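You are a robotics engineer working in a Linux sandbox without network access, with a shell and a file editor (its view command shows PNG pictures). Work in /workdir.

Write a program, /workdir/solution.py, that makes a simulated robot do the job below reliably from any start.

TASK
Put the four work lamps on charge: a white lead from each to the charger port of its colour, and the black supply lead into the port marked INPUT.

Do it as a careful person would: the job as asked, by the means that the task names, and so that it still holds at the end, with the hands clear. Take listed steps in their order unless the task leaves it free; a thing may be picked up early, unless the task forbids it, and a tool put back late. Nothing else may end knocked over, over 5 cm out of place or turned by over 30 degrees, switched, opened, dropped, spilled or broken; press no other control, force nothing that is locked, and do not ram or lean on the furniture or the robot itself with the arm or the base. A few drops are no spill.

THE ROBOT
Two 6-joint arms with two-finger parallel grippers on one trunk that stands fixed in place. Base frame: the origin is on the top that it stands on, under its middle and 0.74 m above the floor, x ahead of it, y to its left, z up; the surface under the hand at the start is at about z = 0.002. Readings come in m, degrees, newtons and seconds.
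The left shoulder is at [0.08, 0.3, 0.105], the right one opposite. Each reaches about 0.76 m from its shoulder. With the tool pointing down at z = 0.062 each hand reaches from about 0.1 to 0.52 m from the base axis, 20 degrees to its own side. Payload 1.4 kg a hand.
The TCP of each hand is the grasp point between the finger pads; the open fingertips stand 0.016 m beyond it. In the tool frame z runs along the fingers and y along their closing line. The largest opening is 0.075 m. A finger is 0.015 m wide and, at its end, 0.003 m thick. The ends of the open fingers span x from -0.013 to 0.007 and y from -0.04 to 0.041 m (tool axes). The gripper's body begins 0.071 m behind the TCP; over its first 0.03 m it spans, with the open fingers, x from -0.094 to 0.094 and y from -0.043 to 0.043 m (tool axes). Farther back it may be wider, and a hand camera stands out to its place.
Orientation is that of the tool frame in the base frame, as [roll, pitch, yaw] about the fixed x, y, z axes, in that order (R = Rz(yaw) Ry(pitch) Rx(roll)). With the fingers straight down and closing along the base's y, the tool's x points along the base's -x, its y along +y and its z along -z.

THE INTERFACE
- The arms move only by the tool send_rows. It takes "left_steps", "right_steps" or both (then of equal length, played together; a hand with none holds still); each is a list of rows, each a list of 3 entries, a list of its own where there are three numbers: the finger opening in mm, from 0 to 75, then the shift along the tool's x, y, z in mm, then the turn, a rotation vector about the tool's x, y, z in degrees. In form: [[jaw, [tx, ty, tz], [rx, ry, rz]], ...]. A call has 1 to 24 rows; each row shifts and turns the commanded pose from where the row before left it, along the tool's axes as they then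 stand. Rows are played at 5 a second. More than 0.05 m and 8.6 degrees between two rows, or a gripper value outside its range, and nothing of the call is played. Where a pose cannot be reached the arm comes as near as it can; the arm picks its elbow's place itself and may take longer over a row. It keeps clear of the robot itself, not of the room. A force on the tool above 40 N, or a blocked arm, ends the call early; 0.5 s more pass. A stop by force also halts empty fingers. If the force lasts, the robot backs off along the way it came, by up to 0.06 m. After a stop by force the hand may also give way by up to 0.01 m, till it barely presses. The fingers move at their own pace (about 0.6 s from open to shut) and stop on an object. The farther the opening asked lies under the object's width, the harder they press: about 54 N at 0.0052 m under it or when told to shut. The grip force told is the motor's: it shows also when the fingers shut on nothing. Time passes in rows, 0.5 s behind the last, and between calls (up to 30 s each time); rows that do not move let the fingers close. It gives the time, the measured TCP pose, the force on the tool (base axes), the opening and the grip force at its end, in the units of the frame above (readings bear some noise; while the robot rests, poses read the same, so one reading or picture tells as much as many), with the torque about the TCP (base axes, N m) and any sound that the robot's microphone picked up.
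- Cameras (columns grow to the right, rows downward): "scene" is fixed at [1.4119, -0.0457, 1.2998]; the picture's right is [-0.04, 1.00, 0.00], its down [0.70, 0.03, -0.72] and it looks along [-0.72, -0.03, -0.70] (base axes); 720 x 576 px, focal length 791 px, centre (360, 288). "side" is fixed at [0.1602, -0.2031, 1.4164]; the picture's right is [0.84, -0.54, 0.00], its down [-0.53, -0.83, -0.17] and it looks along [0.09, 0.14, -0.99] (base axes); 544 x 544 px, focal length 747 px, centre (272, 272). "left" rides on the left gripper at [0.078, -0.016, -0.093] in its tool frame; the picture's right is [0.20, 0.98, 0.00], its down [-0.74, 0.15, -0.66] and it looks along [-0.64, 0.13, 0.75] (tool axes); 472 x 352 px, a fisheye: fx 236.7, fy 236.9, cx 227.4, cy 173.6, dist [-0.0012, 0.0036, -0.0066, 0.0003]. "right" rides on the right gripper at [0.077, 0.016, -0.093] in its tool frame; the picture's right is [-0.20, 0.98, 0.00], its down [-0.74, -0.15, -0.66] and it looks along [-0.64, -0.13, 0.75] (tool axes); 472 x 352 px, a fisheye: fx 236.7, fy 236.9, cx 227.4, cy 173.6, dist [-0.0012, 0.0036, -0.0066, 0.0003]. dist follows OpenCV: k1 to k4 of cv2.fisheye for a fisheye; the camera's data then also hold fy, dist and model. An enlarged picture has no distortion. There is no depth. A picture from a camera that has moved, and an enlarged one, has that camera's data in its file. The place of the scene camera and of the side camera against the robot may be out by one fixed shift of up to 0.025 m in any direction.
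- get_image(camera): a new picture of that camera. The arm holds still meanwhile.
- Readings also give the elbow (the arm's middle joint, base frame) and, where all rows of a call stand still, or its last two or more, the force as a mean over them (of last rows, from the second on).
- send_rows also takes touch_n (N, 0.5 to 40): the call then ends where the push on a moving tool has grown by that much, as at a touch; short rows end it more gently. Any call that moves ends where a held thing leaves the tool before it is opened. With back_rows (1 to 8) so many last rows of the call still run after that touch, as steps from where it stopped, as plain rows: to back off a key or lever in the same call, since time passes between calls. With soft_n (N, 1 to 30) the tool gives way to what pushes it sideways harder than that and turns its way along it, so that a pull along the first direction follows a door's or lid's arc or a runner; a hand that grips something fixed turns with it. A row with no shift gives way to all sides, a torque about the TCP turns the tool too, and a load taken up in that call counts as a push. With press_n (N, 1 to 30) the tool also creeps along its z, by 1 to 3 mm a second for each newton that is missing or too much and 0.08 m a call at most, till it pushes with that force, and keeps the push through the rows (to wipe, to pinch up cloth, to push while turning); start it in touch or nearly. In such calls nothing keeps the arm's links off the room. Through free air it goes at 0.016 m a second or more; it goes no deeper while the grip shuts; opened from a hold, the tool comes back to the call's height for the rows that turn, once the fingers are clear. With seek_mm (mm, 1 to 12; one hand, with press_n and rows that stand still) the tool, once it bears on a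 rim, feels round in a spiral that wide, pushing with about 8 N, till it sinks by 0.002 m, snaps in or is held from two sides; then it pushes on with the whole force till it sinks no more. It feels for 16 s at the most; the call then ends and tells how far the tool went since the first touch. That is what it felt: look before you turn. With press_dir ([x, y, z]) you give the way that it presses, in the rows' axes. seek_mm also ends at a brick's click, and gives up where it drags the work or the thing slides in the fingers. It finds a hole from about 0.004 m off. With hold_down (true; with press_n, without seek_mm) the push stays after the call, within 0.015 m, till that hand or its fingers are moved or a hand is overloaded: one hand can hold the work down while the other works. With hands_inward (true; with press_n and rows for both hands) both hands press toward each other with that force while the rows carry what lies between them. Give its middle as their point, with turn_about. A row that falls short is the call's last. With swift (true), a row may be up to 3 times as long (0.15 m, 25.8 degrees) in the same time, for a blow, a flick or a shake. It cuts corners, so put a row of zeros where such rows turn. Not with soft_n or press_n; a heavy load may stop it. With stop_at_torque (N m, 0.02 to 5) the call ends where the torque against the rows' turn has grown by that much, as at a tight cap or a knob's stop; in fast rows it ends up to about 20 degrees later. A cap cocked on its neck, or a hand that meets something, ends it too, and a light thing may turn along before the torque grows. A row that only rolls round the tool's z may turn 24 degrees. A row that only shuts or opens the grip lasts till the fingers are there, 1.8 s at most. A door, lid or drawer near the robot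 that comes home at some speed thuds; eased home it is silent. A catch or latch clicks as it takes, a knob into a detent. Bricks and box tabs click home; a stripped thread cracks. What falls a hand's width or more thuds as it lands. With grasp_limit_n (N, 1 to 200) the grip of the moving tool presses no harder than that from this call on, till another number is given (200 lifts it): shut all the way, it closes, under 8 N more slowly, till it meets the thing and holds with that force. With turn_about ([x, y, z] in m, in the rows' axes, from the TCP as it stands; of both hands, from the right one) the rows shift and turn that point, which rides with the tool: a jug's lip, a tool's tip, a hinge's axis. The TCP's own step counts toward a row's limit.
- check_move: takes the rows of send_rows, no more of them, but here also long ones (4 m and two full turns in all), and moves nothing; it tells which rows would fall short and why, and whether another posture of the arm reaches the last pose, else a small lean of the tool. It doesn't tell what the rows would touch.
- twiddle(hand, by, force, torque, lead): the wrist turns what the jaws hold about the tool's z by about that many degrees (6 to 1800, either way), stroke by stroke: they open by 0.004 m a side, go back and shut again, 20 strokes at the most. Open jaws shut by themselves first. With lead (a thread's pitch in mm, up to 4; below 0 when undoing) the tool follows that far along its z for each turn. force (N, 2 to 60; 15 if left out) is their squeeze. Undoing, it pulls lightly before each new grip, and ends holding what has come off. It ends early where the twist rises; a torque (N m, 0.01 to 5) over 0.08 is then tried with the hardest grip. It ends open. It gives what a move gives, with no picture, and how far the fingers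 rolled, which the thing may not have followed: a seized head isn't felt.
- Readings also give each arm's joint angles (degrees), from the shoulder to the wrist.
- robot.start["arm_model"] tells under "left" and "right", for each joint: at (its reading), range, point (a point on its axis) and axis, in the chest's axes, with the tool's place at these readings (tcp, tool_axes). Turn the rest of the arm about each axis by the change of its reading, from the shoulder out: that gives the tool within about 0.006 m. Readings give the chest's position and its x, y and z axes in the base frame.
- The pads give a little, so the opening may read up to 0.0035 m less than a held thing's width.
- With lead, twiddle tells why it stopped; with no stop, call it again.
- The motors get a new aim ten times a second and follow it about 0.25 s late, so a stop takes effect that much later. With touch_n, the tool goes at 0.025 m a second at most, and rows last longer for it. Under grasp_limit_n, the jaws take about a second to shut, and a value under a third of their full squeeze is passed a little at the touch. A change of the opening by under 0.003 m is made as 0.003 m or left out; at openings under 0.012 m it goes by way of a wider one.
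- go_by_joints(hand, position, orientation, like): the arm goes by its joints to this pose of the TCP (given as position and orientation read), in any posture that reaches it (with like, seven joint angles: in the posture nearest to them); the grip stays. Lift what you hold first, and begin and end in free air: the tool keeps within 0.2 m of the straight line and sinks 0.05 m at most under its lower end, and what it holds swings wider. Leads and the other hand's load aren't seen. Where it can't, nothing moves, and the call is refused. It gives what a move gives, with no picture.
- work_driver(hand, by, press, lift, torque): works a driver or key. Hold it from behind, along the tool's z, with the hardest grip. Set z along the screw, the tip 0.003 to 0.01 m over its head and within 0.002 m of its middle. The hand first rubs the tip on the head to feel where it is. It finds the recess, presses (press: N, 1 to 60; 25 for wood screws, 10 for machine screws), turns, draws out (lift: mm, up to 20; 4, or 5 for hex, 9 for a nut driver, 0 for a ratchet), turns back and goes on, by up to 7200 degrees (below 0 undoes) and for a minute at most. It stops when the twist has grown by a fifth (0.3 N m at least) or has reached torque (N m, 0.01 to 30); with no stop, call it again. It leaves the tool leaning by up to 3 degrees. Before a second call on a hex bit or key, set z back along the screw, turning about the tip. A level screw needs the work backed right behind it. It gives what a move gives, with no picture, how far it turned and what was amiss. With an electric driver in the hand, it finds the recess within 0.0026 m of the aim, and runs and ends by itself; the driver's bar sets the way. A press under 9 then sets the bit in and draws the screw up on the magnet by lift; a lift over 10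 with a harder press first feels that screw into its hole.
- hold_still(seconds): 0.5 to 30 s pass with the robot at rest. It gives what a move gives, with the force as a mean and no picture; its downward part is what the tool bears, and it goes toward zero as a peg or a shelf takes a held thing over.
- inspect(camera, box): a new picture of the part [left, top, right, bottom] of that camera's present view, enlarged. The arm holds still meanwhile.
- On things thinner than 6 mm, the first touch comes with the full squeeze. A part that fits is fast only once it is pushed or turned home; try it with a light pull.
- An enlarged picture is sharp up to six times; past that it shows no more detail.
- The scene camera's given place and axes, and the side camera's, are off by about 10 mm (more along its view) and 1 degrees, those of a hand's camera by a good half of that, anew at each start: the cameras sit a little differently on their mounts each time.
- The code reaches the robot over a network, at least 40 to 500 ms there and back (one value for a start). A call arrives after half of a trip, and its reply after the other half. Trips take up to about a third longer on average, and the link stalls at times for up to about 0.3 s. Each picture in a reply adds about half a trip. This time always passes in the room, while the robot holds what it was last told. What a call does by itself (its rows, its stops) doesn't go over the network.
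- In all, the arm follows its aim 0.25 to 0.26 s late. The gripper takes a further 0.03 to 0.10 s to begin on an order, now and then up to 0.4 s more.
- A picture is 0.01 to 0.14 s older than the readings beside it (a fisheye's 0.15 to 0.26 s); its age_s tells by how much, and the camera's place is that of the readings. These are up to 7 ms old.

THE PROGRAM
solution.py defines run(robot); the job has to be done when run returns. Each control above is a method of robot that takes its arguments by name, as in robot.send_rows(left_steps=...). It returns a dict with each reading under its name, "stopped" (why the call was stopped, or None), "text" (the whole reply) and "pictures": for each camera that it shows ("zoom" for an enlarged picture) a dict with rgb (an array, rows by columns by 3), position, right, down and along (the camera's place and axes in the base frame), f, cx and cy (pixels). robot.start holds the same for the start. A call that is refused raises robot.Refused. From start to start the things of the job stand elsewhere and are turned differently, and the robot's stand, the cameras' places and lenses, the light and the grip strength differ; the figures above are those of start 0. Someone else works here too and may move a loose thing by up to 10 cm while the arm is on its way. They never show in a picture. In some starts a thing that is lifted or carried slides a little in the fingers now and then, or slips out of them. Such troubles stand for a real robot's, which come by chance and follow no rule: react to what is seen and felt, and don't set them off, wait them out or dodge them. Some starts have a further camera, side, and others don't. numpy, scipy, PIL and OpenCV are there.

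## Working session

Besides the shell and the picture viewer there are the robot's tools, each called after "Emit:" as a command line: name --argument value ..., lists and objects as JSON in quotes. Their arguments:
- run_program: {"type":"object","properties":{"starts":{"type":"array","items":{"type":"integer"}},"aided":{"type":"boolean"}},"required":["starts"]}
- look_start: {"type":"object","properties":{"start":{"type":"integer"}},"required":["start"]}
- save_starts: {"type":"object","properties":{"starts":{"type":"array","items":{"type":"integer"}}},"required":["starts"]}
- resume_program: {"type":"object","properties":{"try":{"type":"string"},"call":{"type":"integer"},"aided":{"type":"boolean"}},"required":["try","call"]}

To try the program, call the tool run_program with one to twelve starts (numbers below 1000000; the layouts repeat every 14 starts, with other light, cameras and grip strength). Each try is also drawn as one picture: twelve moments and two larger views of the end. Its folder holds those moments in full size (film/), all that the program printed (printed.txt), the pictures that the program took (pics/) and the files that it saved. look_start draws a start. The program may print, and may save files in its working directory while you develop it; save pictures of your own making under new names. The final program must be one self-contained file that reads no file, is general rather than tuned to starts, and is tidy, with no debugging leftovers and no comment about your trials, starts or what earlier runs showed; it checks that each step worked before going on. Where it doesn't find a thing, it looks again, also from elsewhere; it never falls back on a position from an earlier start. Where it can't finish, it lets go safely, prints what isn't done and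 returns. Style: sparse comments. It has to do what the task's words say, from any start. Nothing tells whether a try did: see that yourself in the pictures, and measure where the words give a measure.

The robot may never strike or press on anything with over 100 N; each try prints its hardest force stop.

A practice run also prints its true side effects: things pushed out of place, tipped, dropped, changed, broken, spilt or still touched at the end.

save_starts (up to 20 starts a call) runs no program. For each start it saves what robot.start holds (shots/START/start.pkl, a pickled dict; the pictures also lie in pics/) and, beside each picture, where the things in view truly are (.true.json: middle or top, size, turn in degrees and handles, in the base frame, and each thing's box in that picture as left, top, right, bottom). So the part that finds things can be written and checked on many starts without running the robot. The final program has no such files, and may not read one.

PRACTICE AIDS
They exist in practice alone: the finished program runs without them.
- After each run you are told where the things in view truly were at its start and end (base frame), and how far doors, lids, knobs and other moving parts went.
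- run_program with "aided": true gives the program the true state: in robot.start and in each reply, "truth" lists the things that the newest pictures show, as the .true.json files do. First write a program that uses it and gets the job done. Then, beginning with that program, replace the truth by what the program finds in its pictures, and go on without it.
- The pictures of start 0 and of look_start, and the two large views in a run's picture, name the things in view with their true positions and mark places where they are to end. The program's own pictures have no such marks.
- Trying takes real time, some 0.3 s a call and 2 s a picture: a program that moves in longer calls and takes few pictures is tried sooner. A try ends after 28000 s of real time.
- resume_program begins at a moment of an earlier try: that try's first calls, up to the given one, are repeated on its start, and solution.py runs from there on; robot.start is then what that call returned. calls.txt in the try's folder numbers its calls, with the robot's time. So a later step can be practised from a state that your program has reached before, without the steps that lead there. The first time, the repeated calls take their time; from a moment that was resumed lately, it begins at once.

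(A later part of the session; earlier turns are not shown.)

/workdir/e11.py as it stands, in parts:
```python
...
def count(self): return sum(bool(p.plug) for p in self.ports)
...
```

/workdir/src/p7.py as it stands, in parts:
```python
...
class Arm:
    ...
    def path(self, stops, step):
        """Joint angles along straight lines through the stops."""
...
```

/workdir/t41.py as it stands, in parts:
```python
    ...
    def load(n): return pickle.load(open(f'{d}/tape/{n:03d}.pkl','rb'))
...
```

Emit:
run_program --starts '[149,150,151,152,153,154,155,156,157,158,159,160]'

```text
start 149: the program ran to its end; ended at 1255 s after 820 calls; force stops 0; side effects: none; picture: runs/038_start149/film.png
truly, at the start (base frame, m): white lead middle [0.425, -0.318, 0.004]; white flat plug middle [0.316, -0.332, 0.007], turned 112.0 degrees; white round plug middle [0.336, -0.382, 0.007], turned 112.0 degrees; white lead middle [0.351, -0.189, 0.004]; white flat plug middle [0.245, -0.164, 0.007], turned 91.0 degrees; white round plug middle [0.245, -0.218, 0.007], turned 91.0 degrees; white lead middle [0.423, 0.091, 0.004]; white flat plug middle [0.314, 0.077, 0.007], turned 83.0 degrees; white round plug middle [0.321, 0.131, 0.007], turned 83.0 degrees; white lead middle [0.296, 0.186, 0.004]; white flat plug middle [0.187, 0.179, 0.007], turned 79.0 degrees; white round plug middle [0.197, 0.232, 0.007], turned 79.0 degrees; black supply lead middle [0.36, -0.025, 0.004]; black round plug middle [0.334, -0.106, 0.007], turned 87.0 degrees; lantern deck middle [0.382, 0.468, 0.028], turned 82.0 degrees; led board middle [0.211, 0.382, 0.043], turned 90.0 degrees
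truly, at the end (base frame, m): white lead middle [0.33, -0.285, 0.014]; white flat plug middle [0.234, -0.179, 0.028], turned 90.0 degrees; white round plug middle [0.233, -0.388, 0.028], turned 90.0 degrees; white lead middle [0.332, -0.184, 0.013]; white flat plug middle [0.234, -0.083, 0.027], turned 89.0 degrees; white round plug middle [0.234, -0.282, 0.028], turned 91.0 degrees; white lead middle [0.325, -0.029, 0.015]; white flat plug middle [0.234, -0.147, 0.028], turned 90.0 degrees; white round plug middle [0.233, 0.088, 0.028], turned 90.0 degrees; white lead middle [0.321, 0.076, 0.014]; white flat plug middle [0.234, -0.051, 0.028], turned 90.0 degrees; white round plug middle [0.233, 0.201, 0.028], turned 90.0 degrees; black supply lead middle [0.321, -0.043, 0.008]; black round plug middle [0.233, -0.115, 0.028], turned 90.0 degrees; lantern deck middle [0.382, 0.468, 0.028], turned 82.0 degrees; led board middle [0.211, 0.382, 0.043], turned 90.0 degrees

start 150: the program ran to its end; ended at 921 s after 781 calls; force stops 0; side effects: none; picture: runs/038_start150/film.png
truly, at the start (base frame, m): white lead middle [0.426, -0.427, 0.004]; white flat plug middle [0.353, -0.346, 0.007], turned 56.0 degrees; white round plug middle [0.323, -0.39, 0.007], turned 56.0 degrees; white lead middle [0.426, -0.218, 0.004]; white flat plug middle [0.321, -0.247, 0.007], turned 120.0 degrees; white round plug middle [0.347, -0.294, 0.007], turned 120.0 degrees; white lead middle [0.501, 0.108, 0.0]; white flat plug middle [0.418, 0.038, 0.007], turned 116.0 degrees; white round plug middle [0.395, 0.086, 0.007], turned 116.0 degrees; white lead middle [0.421, 0.134, 0.006]; white flat plug middle [0.315, 0.093, 0.007], turned 82.0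 degrees; white round plug middle [0.322, 0.147, 0.007], turned 82.0 degrees; black supply lead middle [0.348, -0.047, 0.004]; black round plug middle [0.308, -0.154, 0.007], turned 82.0 degrees; lantern deck middle [0.382, 0.468, 0.028], turned 82.0 degrees; yellow work lamp middle [0.212, -0.267, 0.028], turned 88.0 degrees
truly, at the end (base frame, m): white lead middle [0.331, -0.281, 0.015]; white flat plug middle [0.234, -0.179, 0.028], turned 90.0 degrees; white round plug middle [0.233, -0.38, 0.028], turned 91.0 degrees; white lead middle [0.333, -0.177, 0.013]; white flat plug middle [0.234, -0.083, 0.028], turned 90.0 degrees; white round plug middle [0.233, -0.268, 0.028], turned 90.0 degrees; white lead middle [0.325, -0.029, 0.015]; white flat plug middle [0.234, -0.147, 0.028], turned 90.0 degrees; white round plug middle [0.233, 0.087, 0.028], turned 90.0 degrees; white lead middle [0.322, 0.078, 0.015]; white flat plug middle [0.234, -0.051, 0.028], turned 90.0 degrees; white round plug middle [0.233, 0.196, 0.028], turned 90.0 degrees; black supply lead middle [0.322, -0.037, 0.007]; black round plug middle [0.233, -0.115, 0.027], turned 90.0 degrees; lantern deck middle [0.382, 0.468, 0.028], turned 82.0 degrees; led board middle [0.211, 0.382, 0.043], turned 90.0 degrees

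start 151: the program ran to its end; ended at 989 s after 716 calls; force stops 0; side effects: none; picture: runs/038_start151/film.png
truly, at the start (base frame, m): white lead middle [0.433, -0.331, 0.004]; white flat plug middle [0.324, -0.346, 0.007], turned 112.0 degrees; white round plug middle [0.344, -0.396, 0.007], turned 112.0 degrees; white lead middle [0.409, -0.21, 0.004]; white flat plug middle [0.303, -0.182, 0.007], turned 89.0 degrees; white round plug middle [0.302, -0.236, 0.007], turned 89.0 degrees; white lead middle [0.485, 0.078, 0.003]; white flat plug middle [0.379, 0.05, 0.007], turned 91.0 degrees; white round plug middle [0.378, 0.104, 0.007], turned 91.0 degrees; white lead middle [0.393, 0.275, 0.004]; white flat plug middle [0.316, 0.197, 0.007], turned 121.0 degrees; white round plug middle [0.288, 0.243, 0.007], turned 121.0 degrees; black supply lead middle [0.34, -0.041, 0.004]; black round plug middle [0.281, -0.133, 0.007], turned 83.0 degrees; lantern deck middle [0.382, 0.468, 0.028], turned 82.0 degrees; yellow work lamp middle [0.203, -0.254, 0.028], turned 80.0 degrees
truly, at the end (base frame, m): white lead middle [0.332, -0.278, 0.014]; white flat plug middle [0.234, -0.179, 0.028], turned 90.0 degrees; white round plug middle [0.233, -0.374, 0.028], turned 91.0 degrees; white lead middle [0.334, -0.17, 0.013]; white flat plug middle [0.234, -0.083, 0.028], turned 90.0 degrees; white round plug middle [0.233, -0.254, 0.028], turned 91.0 degrees; white lead middle [0.323, -0.023, 0.015]; white flat plug middle [0.234, -0.147, 0.028], turned 90.0 degrees; white round plug middle [0.233, 0.101, 0.028], turned 90.0 degrees; white lead middle [0.322, 0.074, 0.014]; white flat plug middle [0.234, -0.051, 0.028], turned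 90.0 degrees; white round plug middle [0.233, 0.197, 0.028], turned 90.0 degrees; black supply lead middle [0.322, -0.036, 0.007]; black round plug middle [0.233, -0.115, 0.027], turned 91.0 degrees; lantern deck middle [0.382, 0.468, 0.028], turned 82.0 degrees; yellow work lamp middle [0.185, -0.254, 0.028], turned 90.0 degrees

start 152: the program ran to its end; ended at 714 s after 662 calls; force stops 0; side effects: none; picture: runs/038_start152/film.png
truly, at the start (base frame, m): white lead middle [0.467, -0.361, 0.004]; white flat plug middle [0.359, -0.351, 0.007], turned 99.0 degrees; white round plug middle [0.367, -0.404, 0.007], turned 99.0 degrees; white lead middle [0.451, -0.24, 0.004]; white flat plug middle [0.348, -0.204, 0.007], turned 85.0 degrees; white round plug middle [0.343, -0.258, 0.007], turned 85.0 degrees; white lead middle [0.46, 0.005, 0.004]; white flat plug middle [0.352, -0.008, 0.007], turned 83.0 degrees; white round plug middle [0.358, 0.046, 0.007], turned 83.0 degrees; white lead middle [0.46, 0.17, 0.004]; white flat plug middle [0.351, 0.158, 0.007], turned 82.0 degrees; white round plug middle [0.359, 0.212, 0.007], turned 82.0 degrees; black supply lead middle [0.34, -0.03, 0.005]; black round plug middle [0.274, -0.091, 0.007], turned 94.0 degrees; lantern deck middle [0.382, 0.468, 0.028], turned 82.0 degrees; led board middle [0.211, 0.382, 0.043], turned 90.0 degrees
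truly, at the end (base frame, m): white lead middle [0.331, -0.283, 0.014]; white flat plug middle [0.234, -0.179, 0.028], turned 90.0 degrees; white round plug middle [0.233, -0.384, 0.027], turned 90.0 degrees; white lead middle [0.335, -0.169, 0.013]; white flat plug middle [0.234, -0.083, 0.027], turned 89.0 degrees; white round plug middle [0.234, -0.252, 0.028], turned 90.0 degrees; white lead middle [0.324, -0.025, 0.013]; white flat plug middle [0.234, -0.147, 0.028], turned 90.0 degrees; white round plug middle [0.233, 0.092, 0.028], turned 89.0 degrees; white lead middle [0.318, 0.082, 0.013]; white flat plug middle [0.234, -0.051, 0.028], turned 90.0 degrees; white round plug middle [0.233, 0.214, 0.027], turned 89.0 degrees; black supply lead middle [0.321, -0.054, 0.009]; black round plug middle [0.233, -0.115, 0.027], turned 91.0 degrees; lantern deck middle [0.382, 0.468, 0.028], turned 82.0 degrees; led board middle [0.211, 0.382, 0.043], turned 90.0 degrees

start 153: the program ran to its end; ended at 1207 s after 700 calls; force stops 0; side effects: none; picture: runs/038_start153/film.png
truly, at the start (base frame, m): white lead middle [0.43, -0.339, 0.004]; white flat plug middle [0.324, -0.363, 0.007], turned 117.0 degrees; white round plug middle [0.348, -0.411, 0.007], turned 117.0 degrees; white lead middle [0.426, -0.222, 0.004]; white flat plug middle [0.325, -0.182, 0.007], turned 83.0 degrees; white round plug middle [0.318, -0.236, 0.007], turned 83.0 degrees; white lead middle [0.489, -0.002, 0.003]; white flat plug middle [0.387, 0.036, 0.007], turned 55.0 degrees; white round plug middle [0.418, 0.081, 0.007], turned 55.0 degrees; white lead middle [0.437, 0.243, 0.004]; white flat plug middle [0.349, 0.178, 0.007], turned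 112.0 degrees; white round plug middle [0.329, 0.229, 0.007], turned 112.0 degrees; black supply lead middle [0.344, -0.029, 0.004]; black round plug middle [0.287, -0.099, 0.007], turned 85.0 degrees; lantern deck middle [0.382, 0.468, 0.028], turned 82.0 degrees; yellow work lamp middle [0.215, -0.265, 0.028], turned 88.0 degrees
truly, at the end (base frame, m): white lead middle [0.331, -0.281, 0.014]; white flat plug middle [0.234, -0.179, 0.028], turned 90.0 degrees; white round plug middle [0.233, -0.379, 0.028], turned 90.0 degrees; white lead middle [0.333, -0.176, 0.013]; white flat plug middle [0.234, -0.083, 0.028], turned 90.0 degrees; white round plug middle [0.233, -0.265, 0.028], turned 90.0 degrees; white lead middle [0.322, -0.021, 0.015]; white flat plug middle [0.234, -0.147, 0.027], turned 90.0 degrees; white round plug middle [0.233, 0.105, 0.028], turned 89.0 degrees; white lead middle [0.321, 0.076, 0.014]; white flat plug middle [0.234, -0.051, 0.028], turned 90.0 degrees; white round plug middle [0.233, 0.201, 0.028], turned 89.0 degrees; black supply lead middle [0.322, -0.042, 0.007]; black round plug middle [0.233, -0.115, 0.027], turned 90.0 degrees; lantern deck middle [0.382, 0.468, 0.028], turned 82.0 degrees; led board middle [0.211, 0.382, 0.043], turned 90.0 degrees

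start 154: the program ran to its end; ended at 1253 s after 825 calls; force stops 0; side effects: none; picture: runs/038_start154/film.png
truly, at the start (base frame, m): white lead middle [0.456, -0.433, 0.003]; white flat plug middle [0.363, -0.376, 0.007], turned 73.0 degrees; white round plug middle [0.347, -0.427, 0.007], turned 73.0 degrees; white lead middle [0.434, -0.193, 0.004]; white flat plug middle [0.33, -0.228, 0.007], turned 123.0 degrees; white round plug middle [0.359, -0.274, 0.007], turned 123.0 degrees; white lead middle [0.42, 0.056, 0.004]; white flat plug middle [0.313, 0.078, 0.007], turned 64.0 degrees; white round plug middle [0.336, 0.127, 0.007], turned 64.0 degrees; white lead middle [0.491, 0.221, 0.002]; white flat plug middle [0.387, 0.188, 0.007], turned 93.0 degrees; white round plug middle [0.384, 0.242, 0.007], turned 93.0 degrees; black supply lead middle [0.353, -0.018, 0.004]; black round plug middle [0.308, -0.081, 0.007], turned 92.0 degrees; lantern deck middle [0.382, 0.468, 0.028], turned 82.0 degrees; yellow work lamp middle [0.205, -0.259, 0.028], turned 95.0 degrees
truly, at the end (base frame, m): white lead middle [0.331, -0.281, 0.014]; white flat plug middle [0.234, -0.179, 0.028], turned 90.0 degrees; white round plug middle [0.233, -0.38, 0.028], turned 91.0 degrees; white lead middle [0.334, -0.174, 0.013]; white flat plug middle [0.234, -0.083, 0.028], turned 90.0 degrees; white round plug middle [0.233, -0.26, 0.028], turned 90.0 degrees; white lead middle [0.325, -0.03, 0.015]; white flat plug middle [0.234, -0.147, 0.028], turned 91.0 degrees; white round plug middle [0.233, 0.089, 0.028], turned 89.0 degrees; white lead middle [0.321, 0.075, 0.014]; white flat plug middle [0.234, -0.051, 0.028], turned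 90.0 degrees; white round plug middle [0.233, 0.203, 0.028], turned 89.0 degrees; black supply lead middle [0.321, -0.047, 0.007]; black round plug middle [0.233, -0.115, 0.027], turned 90.0 degrees; lantern deck middle [0.382, 0.468, 0.028], turned 82.0 degrees; led board middle [0.211, 0.382, 0.043], turned 90.0 degrees

start 155: the program ran to its end; ended at 1166 s after 774 calls; force stops 0; side effects: none; picture: runs/038_start155/film.png
truly, at the start (base frame, m): white lead middle [0.456, -0.355, 0.004]; white flat plug middle [0.348, -0.374, 0.007], turned 115.0 degrees; white round plug middle [0.37, -0.423, 0.007], turned 115.0 degrees; white lead middle [0.411, -0.257, 0.004]; white flat plug middle [0.303, -0.268, 0.007], turned 110.0 degrees; white round plug middle [0.321, -0.319, 0.007], turned 110.0 degrees; white lead middle [0.502, 0.06, 0.001]; white flat plug middle [0.395, 0.037, 0.007], turned 88.0 degrees; white round plug middle [0.397, 0.091, 0.007], turned 88.0 degrees; white lead middle [0.395, 0.246, 0.004]; white flat plug middle [0.3, 0.193, 0.007], turned 105.0 degrees; white round plug middle [0.286, 0.245, 0.007], turned 105.0 degrees; black supply lead middle [0.353, -0.036, 0.004]; black round plug middle [0.321, -0.144, 0.007], turned 91.0 degrees; lantern deck middle [0.382, 0.468, 0.028], turned 82.0 degrees; yellow work lamp middle [0.208, -0.271, 0.028], turned 95.0 degrees
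truly, at the end (base frame, m): white lead middle [0.33, -0.285, 0.014]; white flat plug middle [0.234, -0.179, 0.028], turned 90.0 degrees; white round plug middle [0.233, -0.388, 0.028], turned 90.0 degrees; white lead middle [0.333, -0.179, 0.014]; white flat plug middle [0.234, -0.083, 0.027], turned 90.0 degrees; white round plug middle [0.233, -0.271, 0.028], turned 90.0 degrees; white lead middle [0.324, -0.027, 0.014]; white flat plug middle [0.234, -0.147, 0.028], turned 90.0 degrees; white round plug middle [0.233, 0.092, 0.028], turned 89.0 degrees; white lead middle [0.323, 0.072, 0.014]; white flat plug middle [0.234, -0.051, 0.027], turned 90.0 degrees; white round plug middle [0.233, 0.195, 0.028], turned 90.0 degrees; black supply lead middle [0.322, -0.034, 0.007]; black round plug middle [0.233, -0.115, 0.028], turned 90.0 degrees; lantern deck middle [0.382, 0.468, 0.028], turned 82.0 degrees; led board middle [0.211, 0.382, 0.043], turned 90.0 degrees

start 156: the program ran to its end; ended at 1064 s after 698 calls; force stops 0; side effects: none; picture: runs/038_start156/film.png
truly, at the start (base frame, m): white lead middle [0.391, -0.332, 0.004]; white flat plug middle [0.283, -0.324, 0.007], turned 100.0 degrees; white round plug middle [0.292, -0.377, 0.007], turned 100.0 degrees; white lead middle [0.434, -0.149, 0.004]; white flat plug middle [0.326, -0.164, 0.007], turned 112.0 degrees; white round plug middle [0.346, -0.214, 0.007], turned 112.0 degrees; white lead middle [0.455, 0.071, 0.004]; white flat plug middle [0.351, 0.04, 0.007], turned 92.0 degrees; white round plug middle [0.348, 0.094, 0.007], turned 92.0 degrees; white lead middle [0.382, 0.21, 0.004]; white flat plug middle [0.273, 0.203, 0.007], turned 79.0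 degrees; white round plug middle [0.283, 0.256, 0.007], turned 79.0 degrees; black supply lead middle [0.348, -0.025, 0.004]; black round plug middle [0.295, -0.095, 0.007], turned 96.0 degrees; lantern deck middle [0.382, 0.468, 0.028], turned 82.0 degrees; yellow work lamp middle [0.207, -0.249, 0.028], turned 87.0 degrees
truly, at the end (base frame, m): white lead middle [0.332, -0.279, 0.014]; white flat plug middle [0.234, -0.179, 0.028], turned 90.0 degrees; white round plug middle [0.233, -0.376, 0.028], turned 91.0 degrees; white lead middle [0.335, -0.168, 0.013]; white flat plug middle [0.234, -0.083, 0.028], turned 90.0 degrees; white round plug middle [0.233, -0.249, 0.028], turned 90.0 degrees; white lead middle [0.322, -0.022, 0.015]; white flat plug middle [0.234, -0.147, 0.027], turned 90.0 degrees; white round plug middle [0.233, 0.101, 0.028], turned 90.0 degrees; white lead middle [0.32, 0.079, 0.014]; white flat plug middle [0.234, -0.051, 0.028], turned 90.0 degrees; white round plug middle [0.233, 0.207, 0.028], turned 90.0 degrees; black supply lead middle [0.321, -0.046, 0.008]; black round plug middle [0.233, -0.115, 0.028], turned 91.0 degrees; lantern deck middle [0.382, 0.468, 0.028], turned 82.0 degrees; led board middle [0.211, 0.382, 0.043], turned 90.0 degrees

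start 157: the program ran to its end; ended at 989 s after 758 calls; force stops 0; side effects: none; picture: runs/038_start157/film.png
truly, at the start (base frame, m): white lead middle [0.425, -0.378, 0.004]; white flat plug middle [0.316, -0.371, 0.007], turned 101.0 degrees; white round plug middle [0.326, -0.424, 0.007], turned 101.0 degrees; white lead middle [0.408, -0.273, 0.004]; white flat plug middle [0.3, -0.26, 0.007], turned 97.0 degrees; white round plug middle [0.306, -0.313, 0.007], turned 97.0 degrees; white lead middle [0.43, 0.058, 0.004]; white flat plug middle [0.321, 0.054, 0.007], turned 78.0 degrees; white round plug middle [0.332, 0.107, 0.007], turned 78.0 degrees; white lead middle [0.41, 0.198, 0.004]; white flat plug middle [0.3, 0.196, 0.007], turned 77.0 degrees; white round plug middle [0.313, 0.248, 0.007], turned 77.0 degrees; black supply lead middle [0.358, -0.017, 0.004]; black round plug middle [0.326, -0.086, 0.007], turned 91.0 degrees; lantern deck middle [0.382, 0.468, 0.028], turned 82.0 degrees; led board middle [0.211, 0.382, 0.043], turned 90.0 degrees
truly, at the end (base frame, m): white lead middle [0.332, -0.276, 0.014]; white flat plug middle [0.234, -0.179, 0.028], turned 91.0 degrees; white round plug middle [0.233, -0.376, 0.028], turned 91.0 degrees; white lead middle [0.333, -0.177, 0.014]; white flat plug middle [0.234, -0.083, 0.028], turned 90.0 degrees; white round plug middle [0.233, -0.27, 0.028], turned 91.0 degrees; white lead middle [0.322, -0.021, 0.014]; white flat plug middle [0.234, -0.147, 0.028], turned 91.0 degrees; white round plug middle [0.233, 0.104, 0.028], turned 90.0 degrees; white lead middle [0.317, 0.084, 0.014]; white flat plug middle [0.234, -0.051, 0.028], turned 90.0 degrees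; white round plug middle [0.233, 0.218, 0.028], turned 90.0 degrees; black supply lead middle [0.321, -0.045, 0.008]; black round plug middle [0.233, -0.115, 0.027], turned 91.0 degrees; lantern deck middle [0.382, 0.468, 0.028], turned 82.0 degrees; led board middle [0.211, 0.382, 0.043], turned 90.0 degrees

start 158: the program ran to its end; ended at 917 s after 818 calls; force stops 0; side effects: none; picture: runs/038_start158/film.png
truly, at the start (base frame, m): white lead middle [0.417, -0.486, 0.004]; white flat plug middle [0.33, -0.431, 0.007], turned 66.0 degrees; white round plug middle [0.304, -0.475, 0.007], turned 73.0 degrees; white lead middle [0.405, -0.38, 0.004]; white flat plug middle [0.326, -0.307, 0.007], turned 59.0 degrees; white round plug middle [0.299, -0.353, 0.007], turned 62.0 degrees; white lead middle [0.419, 0.008, 0.004]; white flat plug middle [0.315, -0.024, 0.007], turned 93.0 degrees; white round plug middle [0.312, 0.03, 0.007], turned 93.0 degrees; white lead middle [0.331, 0.128, 0.004]; white flat plug middle [0.241, 0.066, 0.007], turned 110.0 degrees; white round plug middle [0.222, 0.117, 0.007], turned 110.0 degrees; black supply lead middle [0.348, -0.124, 0.004]; black round plug middle [0.297, -0.184, 0.007], turned 86.0 degrees; lantern deck middle [0.382, 0.368, 0.028], turned 82.0 degrees; led board middle [0.211, 0.282, 0.043], turned 90.0 degrees
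truly, at the end (base frame, m): white lead middle [0.331, -0.377, 0.015]; white flat plug middle [0.234, -0.278, 0.029], turned 92.0 degrees; white round plug middle [0.233, -0.479, 0.028], turned 91.0 degrees; white lead middle [0.333, -0.279, 0.013]; white flat plug middle [0.234, -0.183, 0.028], turned 90.0 degrees; white round plug middle [0.233, -0.372, 0.028], turned 90.0 degrees; white lead middle [0.325, -0.129, 0.015]; white flat plug middle [0.234, -0.247, 0.028], turned 90.0 degrees; white round plug middle [0.233, -0.013, 0.028], turned 89.0 degrees; white lead middle [0.319, -0.017, 0.013]; white flat plug middle [0.234, -0.151, 0.027], turned 90.0 degrees; white round plug middle [0.233, 0.107, 0.028], turned 90.0 degrees; black supply lead middle [0.321, -0.145, 0.008]; black round plug middle [0.233, -0.215, 0.028], turned 90.0 degrees; lantern deck middle [0.382, 0.368, 0.028], turned 82.0 degrees; led board middle [0.211, 0.282, 0.043], turned 90.0 degrees

start 159: the program ran to its end; ended at 1065 s after 747 calls; force stops 0; side effects: none; picture: runs/038_start159/film.png
truly, at the start (base frame, m): white lead middle [0.467, -0.339, 0.004]; white flat plug middle [0.357, -0.343, 0.007], turned 107.0 degrees; white round plug middle [0.373, -0.395, 0.007], turned 107.0 degrees; white lead middle [0.491, -0.224, 0.002]; white flat plug middle [0.399, -0.165, 0.007], turned 72.0 degrees; white round plug middle [0.382, -0.216, 0.007], turned 72.0 degrees; white lead middle [0.402, 0.011, 0.004]; white flat plug middle [0.297, -0.021, 0.007], turned 93.0 degrees; white round plug middle [0.294, 0.033, 0.007], turned 93.0 degrees; white lead middle [0.425, 0.171, 0.004]; white flat plug middle [0.318, 0.146, 0.007], turned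 89.0 degrees; white round plug middle [0.319, 0.2, 0.007], turned 89.0 degrees; black supply lead middle [0.347, -0.023, 0.005]; black round plug middle [0.294, -0.085, 0.007], turned 85.0 degrees; lantern deck middle [0.382, 0.468, 0.028], turned 82.0 degrees; yellow work lamp middle [0.207, -0.263, 0.028], turned 84.0 degrees
truly, at the end (base frame, m): white lead middle [0.331, -0.284, 0.014]; white flat plug middle [0.234, -0.179, 0.028], turned 90.0 degrees; white round plug middle [0.234, -0.386, 0.028], turned 90.0 degrees; white lead middle [0.334, -0.175, 0.013]; white flat plug middle [0.234, -0.083, 0.028], turned 90.0 degrees; white round plug middle [0.233, -0.263, 0.028], turned 90.0 degrees; white lead middle [0.324, -0.024, 0.014]; white flat plug middle [0.234, -0.147, 0.028], turned 90.0 degrees; white round plug middle [0.233, 0.096, 0.028], turned 90.0 degrees; white lead middle [0.323, 0.074, 0.014]; white flat plug middle [0.234, -0.05, 0.028], turned 92.0 degrees; white round plug middle [0.233, 0.199, 0.028], turned 89.0 degrees; black supply lead middle [0.321, -0.05, 0.009]; black round plug middle [0.233, -0.115, 0.028], turned 91.0 degrees; lantern deck middle [0.382, 0.468, 0.028], turned 82.0 degrees; led board middle [0.211, 0.382, 0.043], turned 90.0 degrees

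start 160: the program ran to its end; ended at 1041 s after 725 calls; force stops 0; side effects: none; picture: runs/038_start160/film.png
truly, at the start (base frame, m): white lead middle [0.465, -0.351, 0.004]; white flat plug middle [0.356, -0.327, 0.007], turned 97.0 degrees; white round plug middle [0.362, -0.381, 0.007], turned 95.0 degrees; white lead middle [0.449, -0.243, 0.004]; white flat plug middle [0.362, -0.182, 0.007], turned 69.0 degrees; white round plug middle [0.338, -0.23, 0.007], turned 74.0 degrees; white lead middle [0.395, 0.051, 0.004]; white flat plug middle [0.289, 0.076, 0.007], turned 62.0 degrees; white round plug middle [0.313, 0.124, 0.007], turned 62.0 degrees; white lead middle [0.48, 0.187, 0.003]; white flat plug middle [0.372, 0.201, 0.007], turned 68.0 degrees; white round plug middle [0.392, 0.251, 0.007], turned 68.0 degrees; black supply lead middle [0.352, -0.035, 0.004]; black round plug middle [0.314, -0.138, 0.007], turned 98.0 degrees; lantern deck middle [0.382, 0.468, 0.028], turned 82.0 degrees; yellow work lamp middle [0.216, -0.259, 0.028], turned 92.0 degrees
truly, at the end (base frame, m): white lead middle [0.331, -0.28, 0.014]; white flat plug middle [0.234, -0.179, 0.028], turned 90.0 degrees; white round plug middle [0.233, -0.378, 0.028], turned 90.0 degrees; white lead middle [0.334, -0.173, 0.013]; white flat plug middle [0.234, -0.083, 0.028], turned 90.0 degrees; white round plug middle [0.234, -0.259, 0.028], turned 90.0 degrees; white lead middle [0.324, -0.025, 0.015]; white flat plug middle [0.234, -0.147, 0.028], turned 90.0 degrees; white round plug middle [0.233, 0.096, 0.028], turned 90.0 degrees; white lead middle [0.319, 0.08, 0.014]; white flat plug middle [0.234, -0.051, 0.027], turned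 90.0 degrees; white round plug middle [0.233, 0.211, 0.028], turned 90.0 degrees; black supply lead middle [0.321, -0.039, 0.008]; black round plug middle [0.233, -0.115, 0.028], turned 91.0 degrees; lantern deck middle [0.382, 0.468, 0.028], turned 82.0 degrees; led board middle [0.211, 0.382, 0.043], turned 90.0 degrees
```

```bash
cd /workdir && for d in runs/038_start*; do echo "$d: $(cat $d/printed.txt | head -5 | tr '\n' ' ')"; done; cat t81.py; python t81.py "038"; grep -il "thud" runs/03[568]_start*/calls.txt; head -5 runs/038_start149/calls.txt; diff solution.py old/solution_final_035.py && echo same
```

```text
runs/038_start149: 
runs/038_start150: 
runs/038_start151: 
runs/038_start152: 
runs/038_start153: 
runs/038_start154: 
runs/038_start155: 
runs/038_start156: 
runs/038_start157: 
runs/038_start158: 
runs/038_start159: 
runs/038_start160: 
import glob,json,os,sys,numpy as np
for r in sorted(glob.glob('runs/%s_start*'%sys.argv[1])):
    C=[(int(l.split()[0]),float(l.split()[1])) for l in open(r+'/calls.txt') if l.split()[-1]=='inspect']
    files=sorted(glob.glob(r+'/pics/*_zoom.json'),key=lambda f:int(os.path.basename(f).split('_')[0]))
    P=np.array([json.load(open(f))['position'] for f in files]); t=np.array([c[1] for c in C])
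    over=t[(P[:,2]>0.222)]
    groups=np.split(over,np.where(np.diff(over)>45)[0]+1)
    low=(P[:,2]<0.15)&(P[:,0]<0.2); runs=[len(g) for g in np.split(np.where(low)[0],np.where(np.diff(np.where(low)[0])>1)[0]+1)]
    print(r[5:],'overviews',[(int(g[0]),len(g)) for g in groups],'longest stays at a port',sorted(runs)[-3:])
038_start149 overviews [(25, 7), (130, 8)] longest stays at a port [15, 17, 19]
038_start150 overviews [(20, 4), (102, 7)] longest stays at a port [14, 15, 23]
038_start151 overviews [(22, 6), (115, 7)] longest stays at a port [13, 14, 15]
038_start152 overviews [(19, 5), (98, 7)] longest stays at a port [14, 14, 15]
038_start153 overviews [(27, 6), (138, 7)] longest stays at a port [14, 14, 15]
038_start154 overviews [(24, 6), (126, 7)] longest stays at a port [14, 15, 16]
038_start155 overviews [(24, 5), (125, 7)] longest stays at a port [14, 14, 15]
038_start156 overviews [(24, 6), (126, 7)] longest stays at a port [15, 15, 15]
038_start157 overviews [(22, 5), (111, 7)] longest stays at a port [14, 14, 14]
038_start158 overviews [(18, 6), (103, 7)] longest stays at a port [15, 15, 16]
038_start159 overviews [(23, 7), (126, 7)] longest stays at a port [14, 15, 15]
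038_start160 overviews [(23, 6), (121, 7)] longest stays at a port [14, 16, 16]
1 2.8 s send_rows
2 4.4 s send_rows
3 4.8 s inspect
4 6.8 s send_rows
5 7.2 s inspect
same
```

View /workdir/runs/038_start149/film.png

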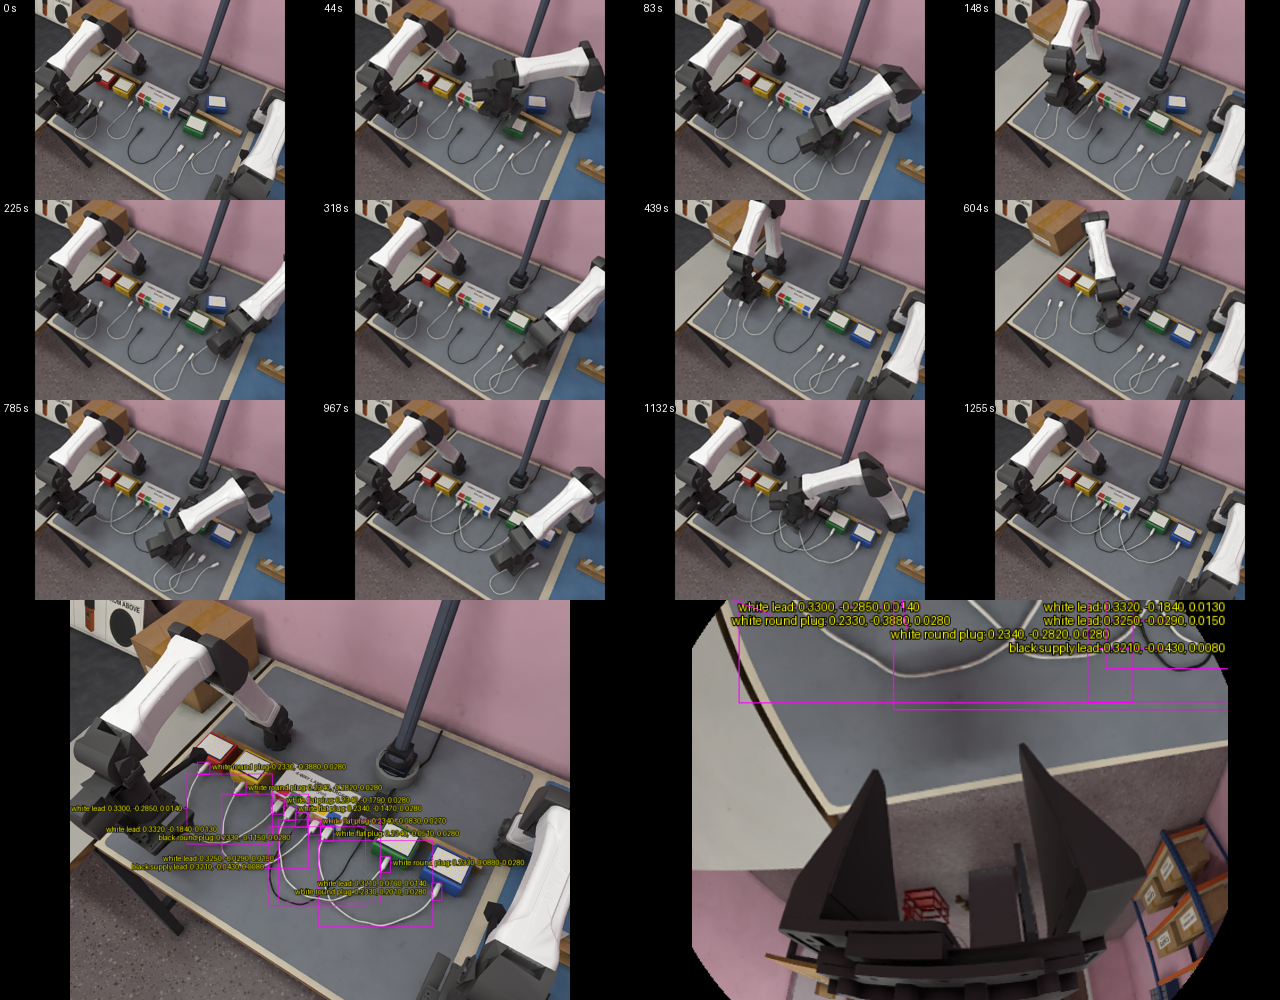

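```bash
cd /workdir && ls runs/038_start149 && ls runs/038_start149/pics | head -6 && cat runs/038_start149/pics/$(ls runs/038_start149/pics | grep zoom.json | sed -n 30p) | head -c 900; echo; cat t80.py; sed -n 1,60p runs/034_start124/log.txt | cut -c1-160
```

```text
calls.txt
film
film.png
pics
printed.txt
solution.py
000_left.json
000_left.png
000_right.json
000_right.png
000_scene.json
000_scene.png
{"position": [0.1477, 0.2203, 0.1864], "right": [-0.0376, 0.9992, -0.0177], "down": [0.8027, 0.0408, 0.595], "along": [0.5952, 0.0083, -0.8036], "f": 510.7, "cx": 221.6, "cy": 466.5, "age_s": 0.224}
from dv import *
run=sys.argv[1]; t0,t1,N=float(sys.argv[2]),float(sys.argv[3]),int(sys.argv[4])
C=[(int(l.split()[0]),float(l.split()[1])) for l in open(f'runs/{run}/calls.txt') if l.split()[-1]=='inspect']
files=sorted(glob.glob(f'runs/{run}/pics/*_zoom.png'),key=lambda f:int(os.path.basename(f).split('_')[0]))
S=[(n,t,f) for (n,t),f in zip(C,files) if t0<=t<=t1]
print(' '.join('%.0f:(%.0f %.0f %.0f)'%(t,*np.array(json.load(open(f[:-4]+'.json'))['position'])*1000) for n,t,f in S))
ims=[]
for k in np.unique(np.linspace(0,len(S)-1,N).round().astype(int)):
    n,t,f=S[k]; im=cv2.resize(cv2.imread(f),(256,256),interpolation=cv2.INTER_AREA); cv2.putText(im,'%.0f s'%t,(4,16),0,.55,(0,255,0),2); ims.append(im)
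mont(ims,6,'/workdir/v/a.png')
   .   2.7   1 move right [ 330. -200.   82.] err [-0.1 -0.3 -0.2] [-0.18  0.08 -0.02  0.07 -0.25 -0.08] [ 17.09 -12.63  26.15 -14.61   0.51  16.89]
   .   3.9   3 pic 3 right work/survey/calibrate
   .   5.4   5 pic 5 right work/survey/calibrate
   5.4   5 mount right [ 0.62 -0.01 -0.15 -3.41 -2.58 10.23] 0.993
   .   8.7   6 move right [ 398.1 -294.5  122.8] err [ 0.5 -0.4  1.4] [-0.07 -0.36  0.12 -0.25  0.01  0.03] [-16.89  12.55 -26.13  14.54  -0.26 -16.79]
   .  11.0   7 move left [330. 200.  82.] err [-0.3 -2.2  0. ] [ 0.2   0.27 -0.28  0.21 -0.38  0.1 ] [ 17.2  -11.94  23.62 -12.17   0.71  17.  ]
   .  12.2   9 pic 9 left work/survey/calibrate
   .  13.7  11 pic 11 left work/survey/calibrate
  13.7  11 mount left [-0.37 -0.7  -0.25  1.7  -0.88  2.13] 0.981
   .  17.4  12 move left [398.2 294.7 115.6] err [-0.6  2.2  1.4] [-0.2  -0.64  0.51 -0.37  0.31 -0.2 ] [-17.38  11.66 -23.3   11.94  -0.33 -17.08]
   .  20.1  13 move right [ 260. -150.  140.] err [-2.4 -2.1  1.9] [-0.12 -0.99  0.55  0.08 -0.01 -0.12] [ 31.08 -22.37  24.41  -2.64   0.51  30.78]
   .  20.1  14 pic 14 right survey/find_the_charger/overview
   .  20.1  14 trim right [ 2.55 -0.71  0.  ] -0.403
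  20.1  14 charger (210 -119 54, -0) ['red', 'green', 'yellow', 'blue']
   .  23.0  15 move right [ 220.   -268.75  150.  ] err [0.1  1.25 2.3 ] [ 0.6  -0.45 -0.31  0.11  0.27  0.39] [-20.85 -15.19  11.95   4.76   2.39 -20.82]
   .  23.0  16 pic 16 right survey/find_the_lamps/overview
   .  23.0  16 trim right [ 2.29 -1.82  0.03] -0.395
  23.0  16 lamp yellow (190 -256 54, 6)
  23.0  16 lamp red (201 -388 54, 1)
  23.0  16 rail right [ 153.92 -405.75 -230.75]
   .  26.1  17 move right [ 220.   -408.75  150.  ] err [ 2.2  -3.25 -0.9 ] [-0.17  0.8  -0.42 -0.28  0.4  -0.33] [-37.26   5.32  -3.41  -1.8    0.21 -37.03]
   .  26.1  18 pic 18 right survey/find_the_lamps/overview
   .  26.1  18 trim right [ 1.27 -3.24  0.07] -0.954
   .  29.6  19 move right [ 398.1 -294.5  122.8] err [-0.8   0.4   1.65] [ 0.1  -0.19 -0.09  0.26  0.11  0.17] [ 27.28  36.66 -37.48   4.44  -2.59  27.73]
   .  33.1  20 move left [220.    31.25 150.  ] err [ 0.4  -2.65  0.  ] [-0.04  0.64 -0.73  0.15 -0.58 -0.34] [52.54 -9.85  5.79  4.06  0.4  52.34]
   .  33.1  21 pic 21 left survey/find_the_lamps/overview
   .  33.1  21 trim left [-1.41  0.24  0.  ] -1.97
  33.1  21 lamp green (194 93 54, -5)
  33.1  21 rail left [146.5   50.25 155.25]
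   .  36.0  22 move left [220.   171.25 150.  ] err [-1.2  -0.55  3.03] [ 0.15 -0.44 -0.35  0.41 -0.12  0.35] [-19.6  -21.29  22.53  -0.74   1.89 -19.29]
   .  36.0  23 pic 23 left survey/find_the_lamps/overview
   .  36.0  23 trim left [-1.85 -0.26 -0.01] -0.355
  36.0  23 lamp blue (196 213 54, -4)
   .  38.9  24 move left [240.89 213.44 100.  ] err [-1.09  1.66 -2.26] [ 0.04  0.49  0.21  0.12  0.37 -0.27] [-11.15   0.78  11.89 -11.92   0.42 -11.34]
   .  38.9  25 pic 25 left settle/visit/sight
   .  38.9  25 trim left [-2.2  -0.51 -0.01] -0.481
  38.9  25 visit blue (199 211 54, -4)
   .  41.2  26 move left [258.66 208.08  33.  ] err [-1.66  1.62 -0.18] [-0.22 -0.05  0.24  0.19 -0.02 -0.27] [-2.04 14.8   1.83 -9.64 -2.87 -1.65]
   .  44.5  27 move left [202.5  208.08  33.  ] err [26.3  -6.48 -1.88] [-0.59 -0.46 -0.92 -4.99  1.09 -0.05] [  5.   -10.93  11.65  -1.2   -0.7    4.99]
  44.5  27 pushed [228.8  201.6   31.12] [ 3.1  1.5 -0.7]
   .  46.7  28 move left [246.5  208.08  82.  ] err [ 0.9  -1.08  1.22] [ 0.22 -0.48 -0.   -0.27  0.05  0.03] [ -3.31   5.68 -16.18  16.96  -0.5   -3.8 ]
   .  48.4  29 move left [226.5  208.08 100.  ] err [ 1.3  -0.48  1.42] [-0.16 -0.63  0.06 -0.36 -0.11  0.12] [  3.61 -11.13   5.03  -0.51   2.75   3.75]
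   .  48.4  30 pic 30 left square/visit/sight
   .  48.4  30 trim left [-2.06 -0.67 -0.01] -0.484
  48.4  30 visit blue (190 212 54, 1)
   .  50.2  31 move left [234.62 211.51 100.  ] err [ 0.08 -0.61  0.52] [ 0.14 -0.11 -0.05 -0.01  0.01  0.11] [-1.53  2.04 -1.26  0.2  -0.04 -1.81]
   .  50.2  32 pic 32 left settle/visit/sight
   .  50.2  32 trim left [-2.13 -0.7  -0.01] -0.601
  50.2  32 visit blue (190 211 54, 1)
   .  53.2  33 move left [398.2 294.7 115.6] err [0.5 1.  1. ] [ 0.12 -0.46  0.34 -0.46  0.58 -0.03] [-21.94  32.35 -41.34   8.98  -0.24 -21.71]
   .  55.6  34 move right [ 245.9  -388.26  100.  ] err [-0.3   1.16  0.65] [ 0.11 -0.14 -0.02  0.19 -0.18  0.11] [-20.68 -31.96  44.76 -14.49   1.49 -20.95]
   .  55.6  35 pic 35 right settle/visit/sight
   .  55.6  35 trim right [ 1.8  -3.01  0.05] -1.02
  55.6  35 visit red (198 -384 54, 1)
   .  58.1  36 move right [ 255.87 -383.73   33.  ] err [-2.17  1.23 -1.52] [ 0.12  0.22  0.34  0.05 -0.01  0.19] [  3.15  12.86   4.65 -10.05   2.67   3.63]
   .  60.9  37 move right [ 209.92 -383.73   33.  ] err [15.88 -3.77 -3.22] [ 0.06  0.36 -0.76 -3.04 -0.57 -0.17] [-3.21 -9.46  9.85 -1.27  0.54 -3.24]
  60.9  37 pushed [ 225.8  -387.5    29.78] [ 4.1  0.3 -1.1]
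   .  63.2  38 move right [ 253.92 -383.73   82.  ] err [ 0.68 -0.07 -1.02] [-0.05  0.11  0.07 -0.28 -0.08  0.09] [  2.92   5.02 -16.75  15.43   0.05   3.12]
   .  64.8  39 move right [ 233.92 -383.73  100.  ] err [ 2.18 -1.27  0.68] [ 0.03 -0.04 -0.22 -0.34  0.21  0.02] [ -2.74 -12.14   5.48  -1.09  -2.02  -3.37]
   .  64.8  40 pic 40 right square/visit/sight
```

```bash
cd /workdir && for r in runs/034_start*; do echo $r $(grep -c . $r/log.txt) ; grep -i -E "stuck|trouble|fail" $r/log.txt | cut -c1-140 | head -4; done; grep -n "SAFE_Z\s*[,=]" solution.py | head -3
```

```text
runs/034_start116 1100
 726.1 472 TROUBLE serve the fingers missed a plug serve/shove/pick
 950.6 627 TROUBLE serve the fingers missed a plug serve/fetch/pick
runs/034_start124 1057
runs/034_start125 1060
runs/034_start126 1094
runs/034_start127 1060
runs/034_start128 974
runs/034_start129 1019
runs/034_start130 1066
runs/034_start131 993
runs/034_start132 967
runs/034_start133 1066
runs/034_start134 947
853:SAFE_Z = 0.082
1327:            arm.travel(down_at(*plug.place, SAFE_Z, yaw) @ shift(-dx, dy), 75)
1685:            arm.travel(down_at(*apply(port.pose, (-back, aside, 0))[:2], SAFE_Z, yaw), 70)
```

```bash
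cd /workdir && cat > t83.py <<'EOF'
import glob,json,os,sys,re,collections,numpy as np
# what kinds of pictures the debug runs took, by camera height, lens and zoom
D=collections.defaultdict(list)
for r in sorted(glob.glob('runs/03[47]_start*')):
    tags=[l.split()[-1] for l in open(r+'/log.txt') if ' pic ' in l]
    files=sorted(glob.glob(r+'/pics/*_zoom.json'),key=lambda f:int(os.path.basename(f).split('_')[0]))
    if len(tags)!=len(files): print(r,len(tags),len(files)); continue
    for t,f in zip(tags,files):
        j=json.load(open(f)); k=t.split('/'); k='/'.join(k[-2:]) if k[-1] in('sight',) else k[-1]
        D[k].append([j['position'][0],j['position'][2],j['f']])
for k,v in D.items():
    v=np.array(v); print(k.ljust(22),len(v),np.percentile(v,[0,2,50,98,100],axis=0).T.round(3).tolist())
EOF
python t83.py
```

```text
calibrate              56 [[0.25, 0.251, 0.253, 0.254, 0.254], [0.174, 0.175, 0.176, 0.177, 0.177], [555.6, 555.6, 570.8, 582.2, 582.2]]
overview               179 [[0.069, 0.073, 0.218, 0.226, 0.229], [0.234, 0.234, 0.244, 0.251, 0.255], [288.0, 298.688, 327.5, 353.94, 359.7]]
visit/sight            408 [[0.003, 0.08, 0.152, 0.177, 0.191], [0.189, 0.191, 0.196, 0.206, 0.21], [417.6, 443.6, 515.1, 716.606, 787.8]]
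refind                 169 [[0.139, 0.18, 0.256, 0.339, 0.362], [0.169, 0.172, 0.177, 0.183, 0.186], [347.0, 370.2, 464.4, 529.548, 534.7]]
hover                  209 [[0.118, 0.155, 0.24, 0.329, 0.354], [0.108, 0.122, 0.131, 0.138, 0.142], [902.7, 932.796, 1076.9, 1209.6, 1213.0]]
lay                    37 [[0.262, 0.262, 0.268, 0.31, 0.318], [0.188, 0.19, 0.195, 0.204, 0.205], [202.0, 202.0, 280.3, 320.2, 320.2]]
straddle/sight         41 [[0.005, 0.005, 0.079, 0.178, 0.178], [0.15, 0.15, 0.169, 0.194, 0.194], [533.7, 564.34, 660.4, 772.54, 821.1]]
carry/sight            10 [[0.18, 0.181, 0.185, 0.192, 0.192], [0.214, 0.214, 0.217, 0.22, 0.22], [540.1, 545.572, 605.2, 690.156, 702.9]]
hold_of                257 [[0.147, 0.185, 0.197, 0.317, 0.354], [0.127, 0.129, 0.14, 0.171, 0.175], [1168.3, 1179.5, 1355.5, 1564.0, 1572.7]]
sight_port/sight       2397 [[0.142, 0.151, 0.17, 0.2, 0.208], [0.102, 0.125, 0.136, 0.18, 0.185], [150.4, 161.9, 261.3, 426.084, 510.1]]
seat_in                342 [[0.166, 0.172, 0.185, 0.205, 0.208], [0.17, 0.172, 0.176, 0.182, 0.185], [687.0, 735.6, 925.2, 1078.2, 1103.3]]
```

```bash
cd /workdir && cat > t84.py <<'EOF'
import glob,json,os,sys,re,numpy as np
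# h hover, H look at the held plug, l look before laying down, s look at a seat, p port, . other
for r in sorted(glob.glob('runs/%s_start*'%sys.argv[1])):
    files=sorted(glob.glob(r+'/pics/*_zoom.json'),key=lambda f:int(os.path.basename(f).split('_')[0]))
    T=[float(l.split()[1]) for l in open(r+'/calls.txt') if l.split()[-1]=='inspect']
    s='';prev=None
    for f in files:
        j=json.load(open(f)); x,y,z=j['position']; F=j['f']
        if z<0.146 and 860<F<1260 and s[-1:] in 'rh': c='h'
        elif F>1130: c='H'
        elif 0.187<z<0.21 and F<330 and x>0.25: c='l'
        elif 0.166<z<0.188 and 660<F and x<0.215: c='s'
        elif 0.166<z<0.188 and 335<F<545: c='r'
        elif z<0.16 and F<520: c='p'
        else: c='.'
        s+=c
    odd=[(int(T[m.start()]),s[m.start():m.end()+4]) for m in re.finditer(r'h(?![hHl])',s)]
    print(r[5:].ljust(16),'picks',len(re.findall('h+',s)),'laid',s.count('l'),'line-ups',len(re.findall('Hp',s)),'looked+laid',len(re.findall('Hl',s)),'unfinished',odd)
EOF
python t84.py "03[47]"; echo; python t84.py "03[568]"
```

```text
034_start116     picks 15 laid 4 line-ups 9 looked+laid 0 unfinished [(717, 'h.rhl'), (939, 'h.rhl')]
034_start124     picks 9 laid 0 line-ups 10 looked+laid 0 unfinished []
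034_start125     picks 11 laid 2 line-ups 10 looked+laid 0 unfinished []
034_start126     picks 13 laid 4 line-ups 9 looked+laid 0 unfinished []
034_start127     picks 13 laid 4 line-ups 10 looked+laid 0 unfinished []
034_start128     picks 10 laid 1 line-ups 9 looked+laid 0 unfinished []
034_start129     picks 12 laid 3 line-ups 9 looked+laid 0 unfinished []
034_start130     picks 13 laid 4 line-ups 9 looked+laid 0 unfinished []
034_start131     picks 9 laid 0 line-ups 9 looked+laid 0 unfinished []
034_start132     picks 11 laid 2 line-ups 9 looked+laid 0 unfinished []
034_start133     picks 11 laid 2 line-ups 9 looked+laid 0 unfinished []
034_start134     picks 11 laid 2 line-ups 9 looked+laid 0 unfinished []
037_start21877   picks 15 laid 5 line-ups 9 looked+laid 1 unfinished [(503, 'h.rrh')]
037_start381907  picks 13 laid 4 line-ups 10 looked+laid 0 unfinished []

035_start135     picks 14 laid 4 line-ups 8 looked+laid 0 unfinished [(818, 'hpppp')]
035_start136     picks 13 laid 4 line-ups 9 looked+laid 0 unfinished []
035_start137     picks 13 laid 3 line-ups 9 looked+laid 0 unfinished [(583, 'h.rhH')]
035_start138     picks 10 laid 1 line-ups 9 looked+laid 0 unfinished []
035_start139     picks 10 laid 2 line-ups 9 looked+laid 0 unfinished []
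035_start140     picks 13 laid 4 line-ups 9 looked+laid 0 unfinished []
035_start141     picks 13 laid 4 line-ups 9 looked+laid 0 unfinished []
035_start142     picks 10 laid 1 line-ups 10 looked+laid 0 unfinished []
035_start143     picks 12 laid 3 line-ups 9 looked+laid 0 unfinished []
035_start144     picks 14 laid 4 line-ups 9 looked+laid 0 unfinished [(986, 'h.rhl')]
035_start145     picks 9 laid 0 line-ups 9 looked+laid 0 unfinished []
035_start146     picks 11 laid 2 line-ups 9 looked+laid 0 unfinished []
036_start147     picks 12 laid 2 line-ups 9 looked+laid 0 unfinished [(494, 'h.rhh')]
036_start148     picks 11 laid 2 line-ups 10 looked+laid 0 unfinished []
036_start173019  picks 11 laid 2 line-ups 10 looked+laid 0 unfinished []
036_start21877   picks 15 laid 5 line-ups 9 looked+laid 1 unfinished [(507, 'h.rrh')]
036_start266542  picks 12 laid 3 line-ups 9 looked+laid 0 unfinished []
036_start381907  picks 14 laid 4 line-ups 10 looked+laid 0 unfinished []
036_start48611   picks 12 laid 3 line-ups 10 looked+laid 0 unfinished []
036_start5003    picks 9 laid 0 line-ups 9 looked+laid 0 unfinished []
036_start504476  picks 13 laid 4 line-ups 9 looked+laid 0 unfinished []
036_start719358  picks 14 laid 4 line-ups 9 looked+laid 0 unfinished [(752, 'h.rhh')]
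036_start90234   picks 13 laid 4 line-ups 9 looked+laid 0 unfinished []
036_start987653  picks 13 laid 4 line-ups 9 looked+laid 0 unfinished []
038_start149     picks 15 laid 4 line-ups 9 looked+laid 0 unfinished [(502, 'h.rrh'), (529, 'h.rrh')]
038_start150     picks 13 laid 4 line-ups 10 looked+laid 0 unfinished []
038_start151     picks 12 laid 3 line-ups 9 looked+laid 0 unfinished []
038_start152     picks 10 laid 1 line-ups 9 looked+laid 0 unfinished []
038_start153     picks 11 laid 2 line-ups 9 looked+laid 0 unfinished []
038_start154     picks 13 laid 4 line-ups 9 looked+laid 0 unfinished []
038_start155     picks 13 laid 4 line-ups 9 looked+laid 0 unfinished []
038_start156     picks 10 laid 1 line-ups 9 looked+laid 0 unfinished []
038_start157     picks 12 laid 2 line-ups 9 looked+laid 0 unfinished [(743, 'h.rhH')]
038_start158     picks 14 laid 4 line-ups 9 looked+laid 0 unfinished [(754, 'h.rhh')]
038_start159     picks 9 laid 0 line-ups 9 looked+laid 0 unfinished []
038_start160     picks 11 laid 2 line-ups 9 looked+laid 0 unfinished []
```

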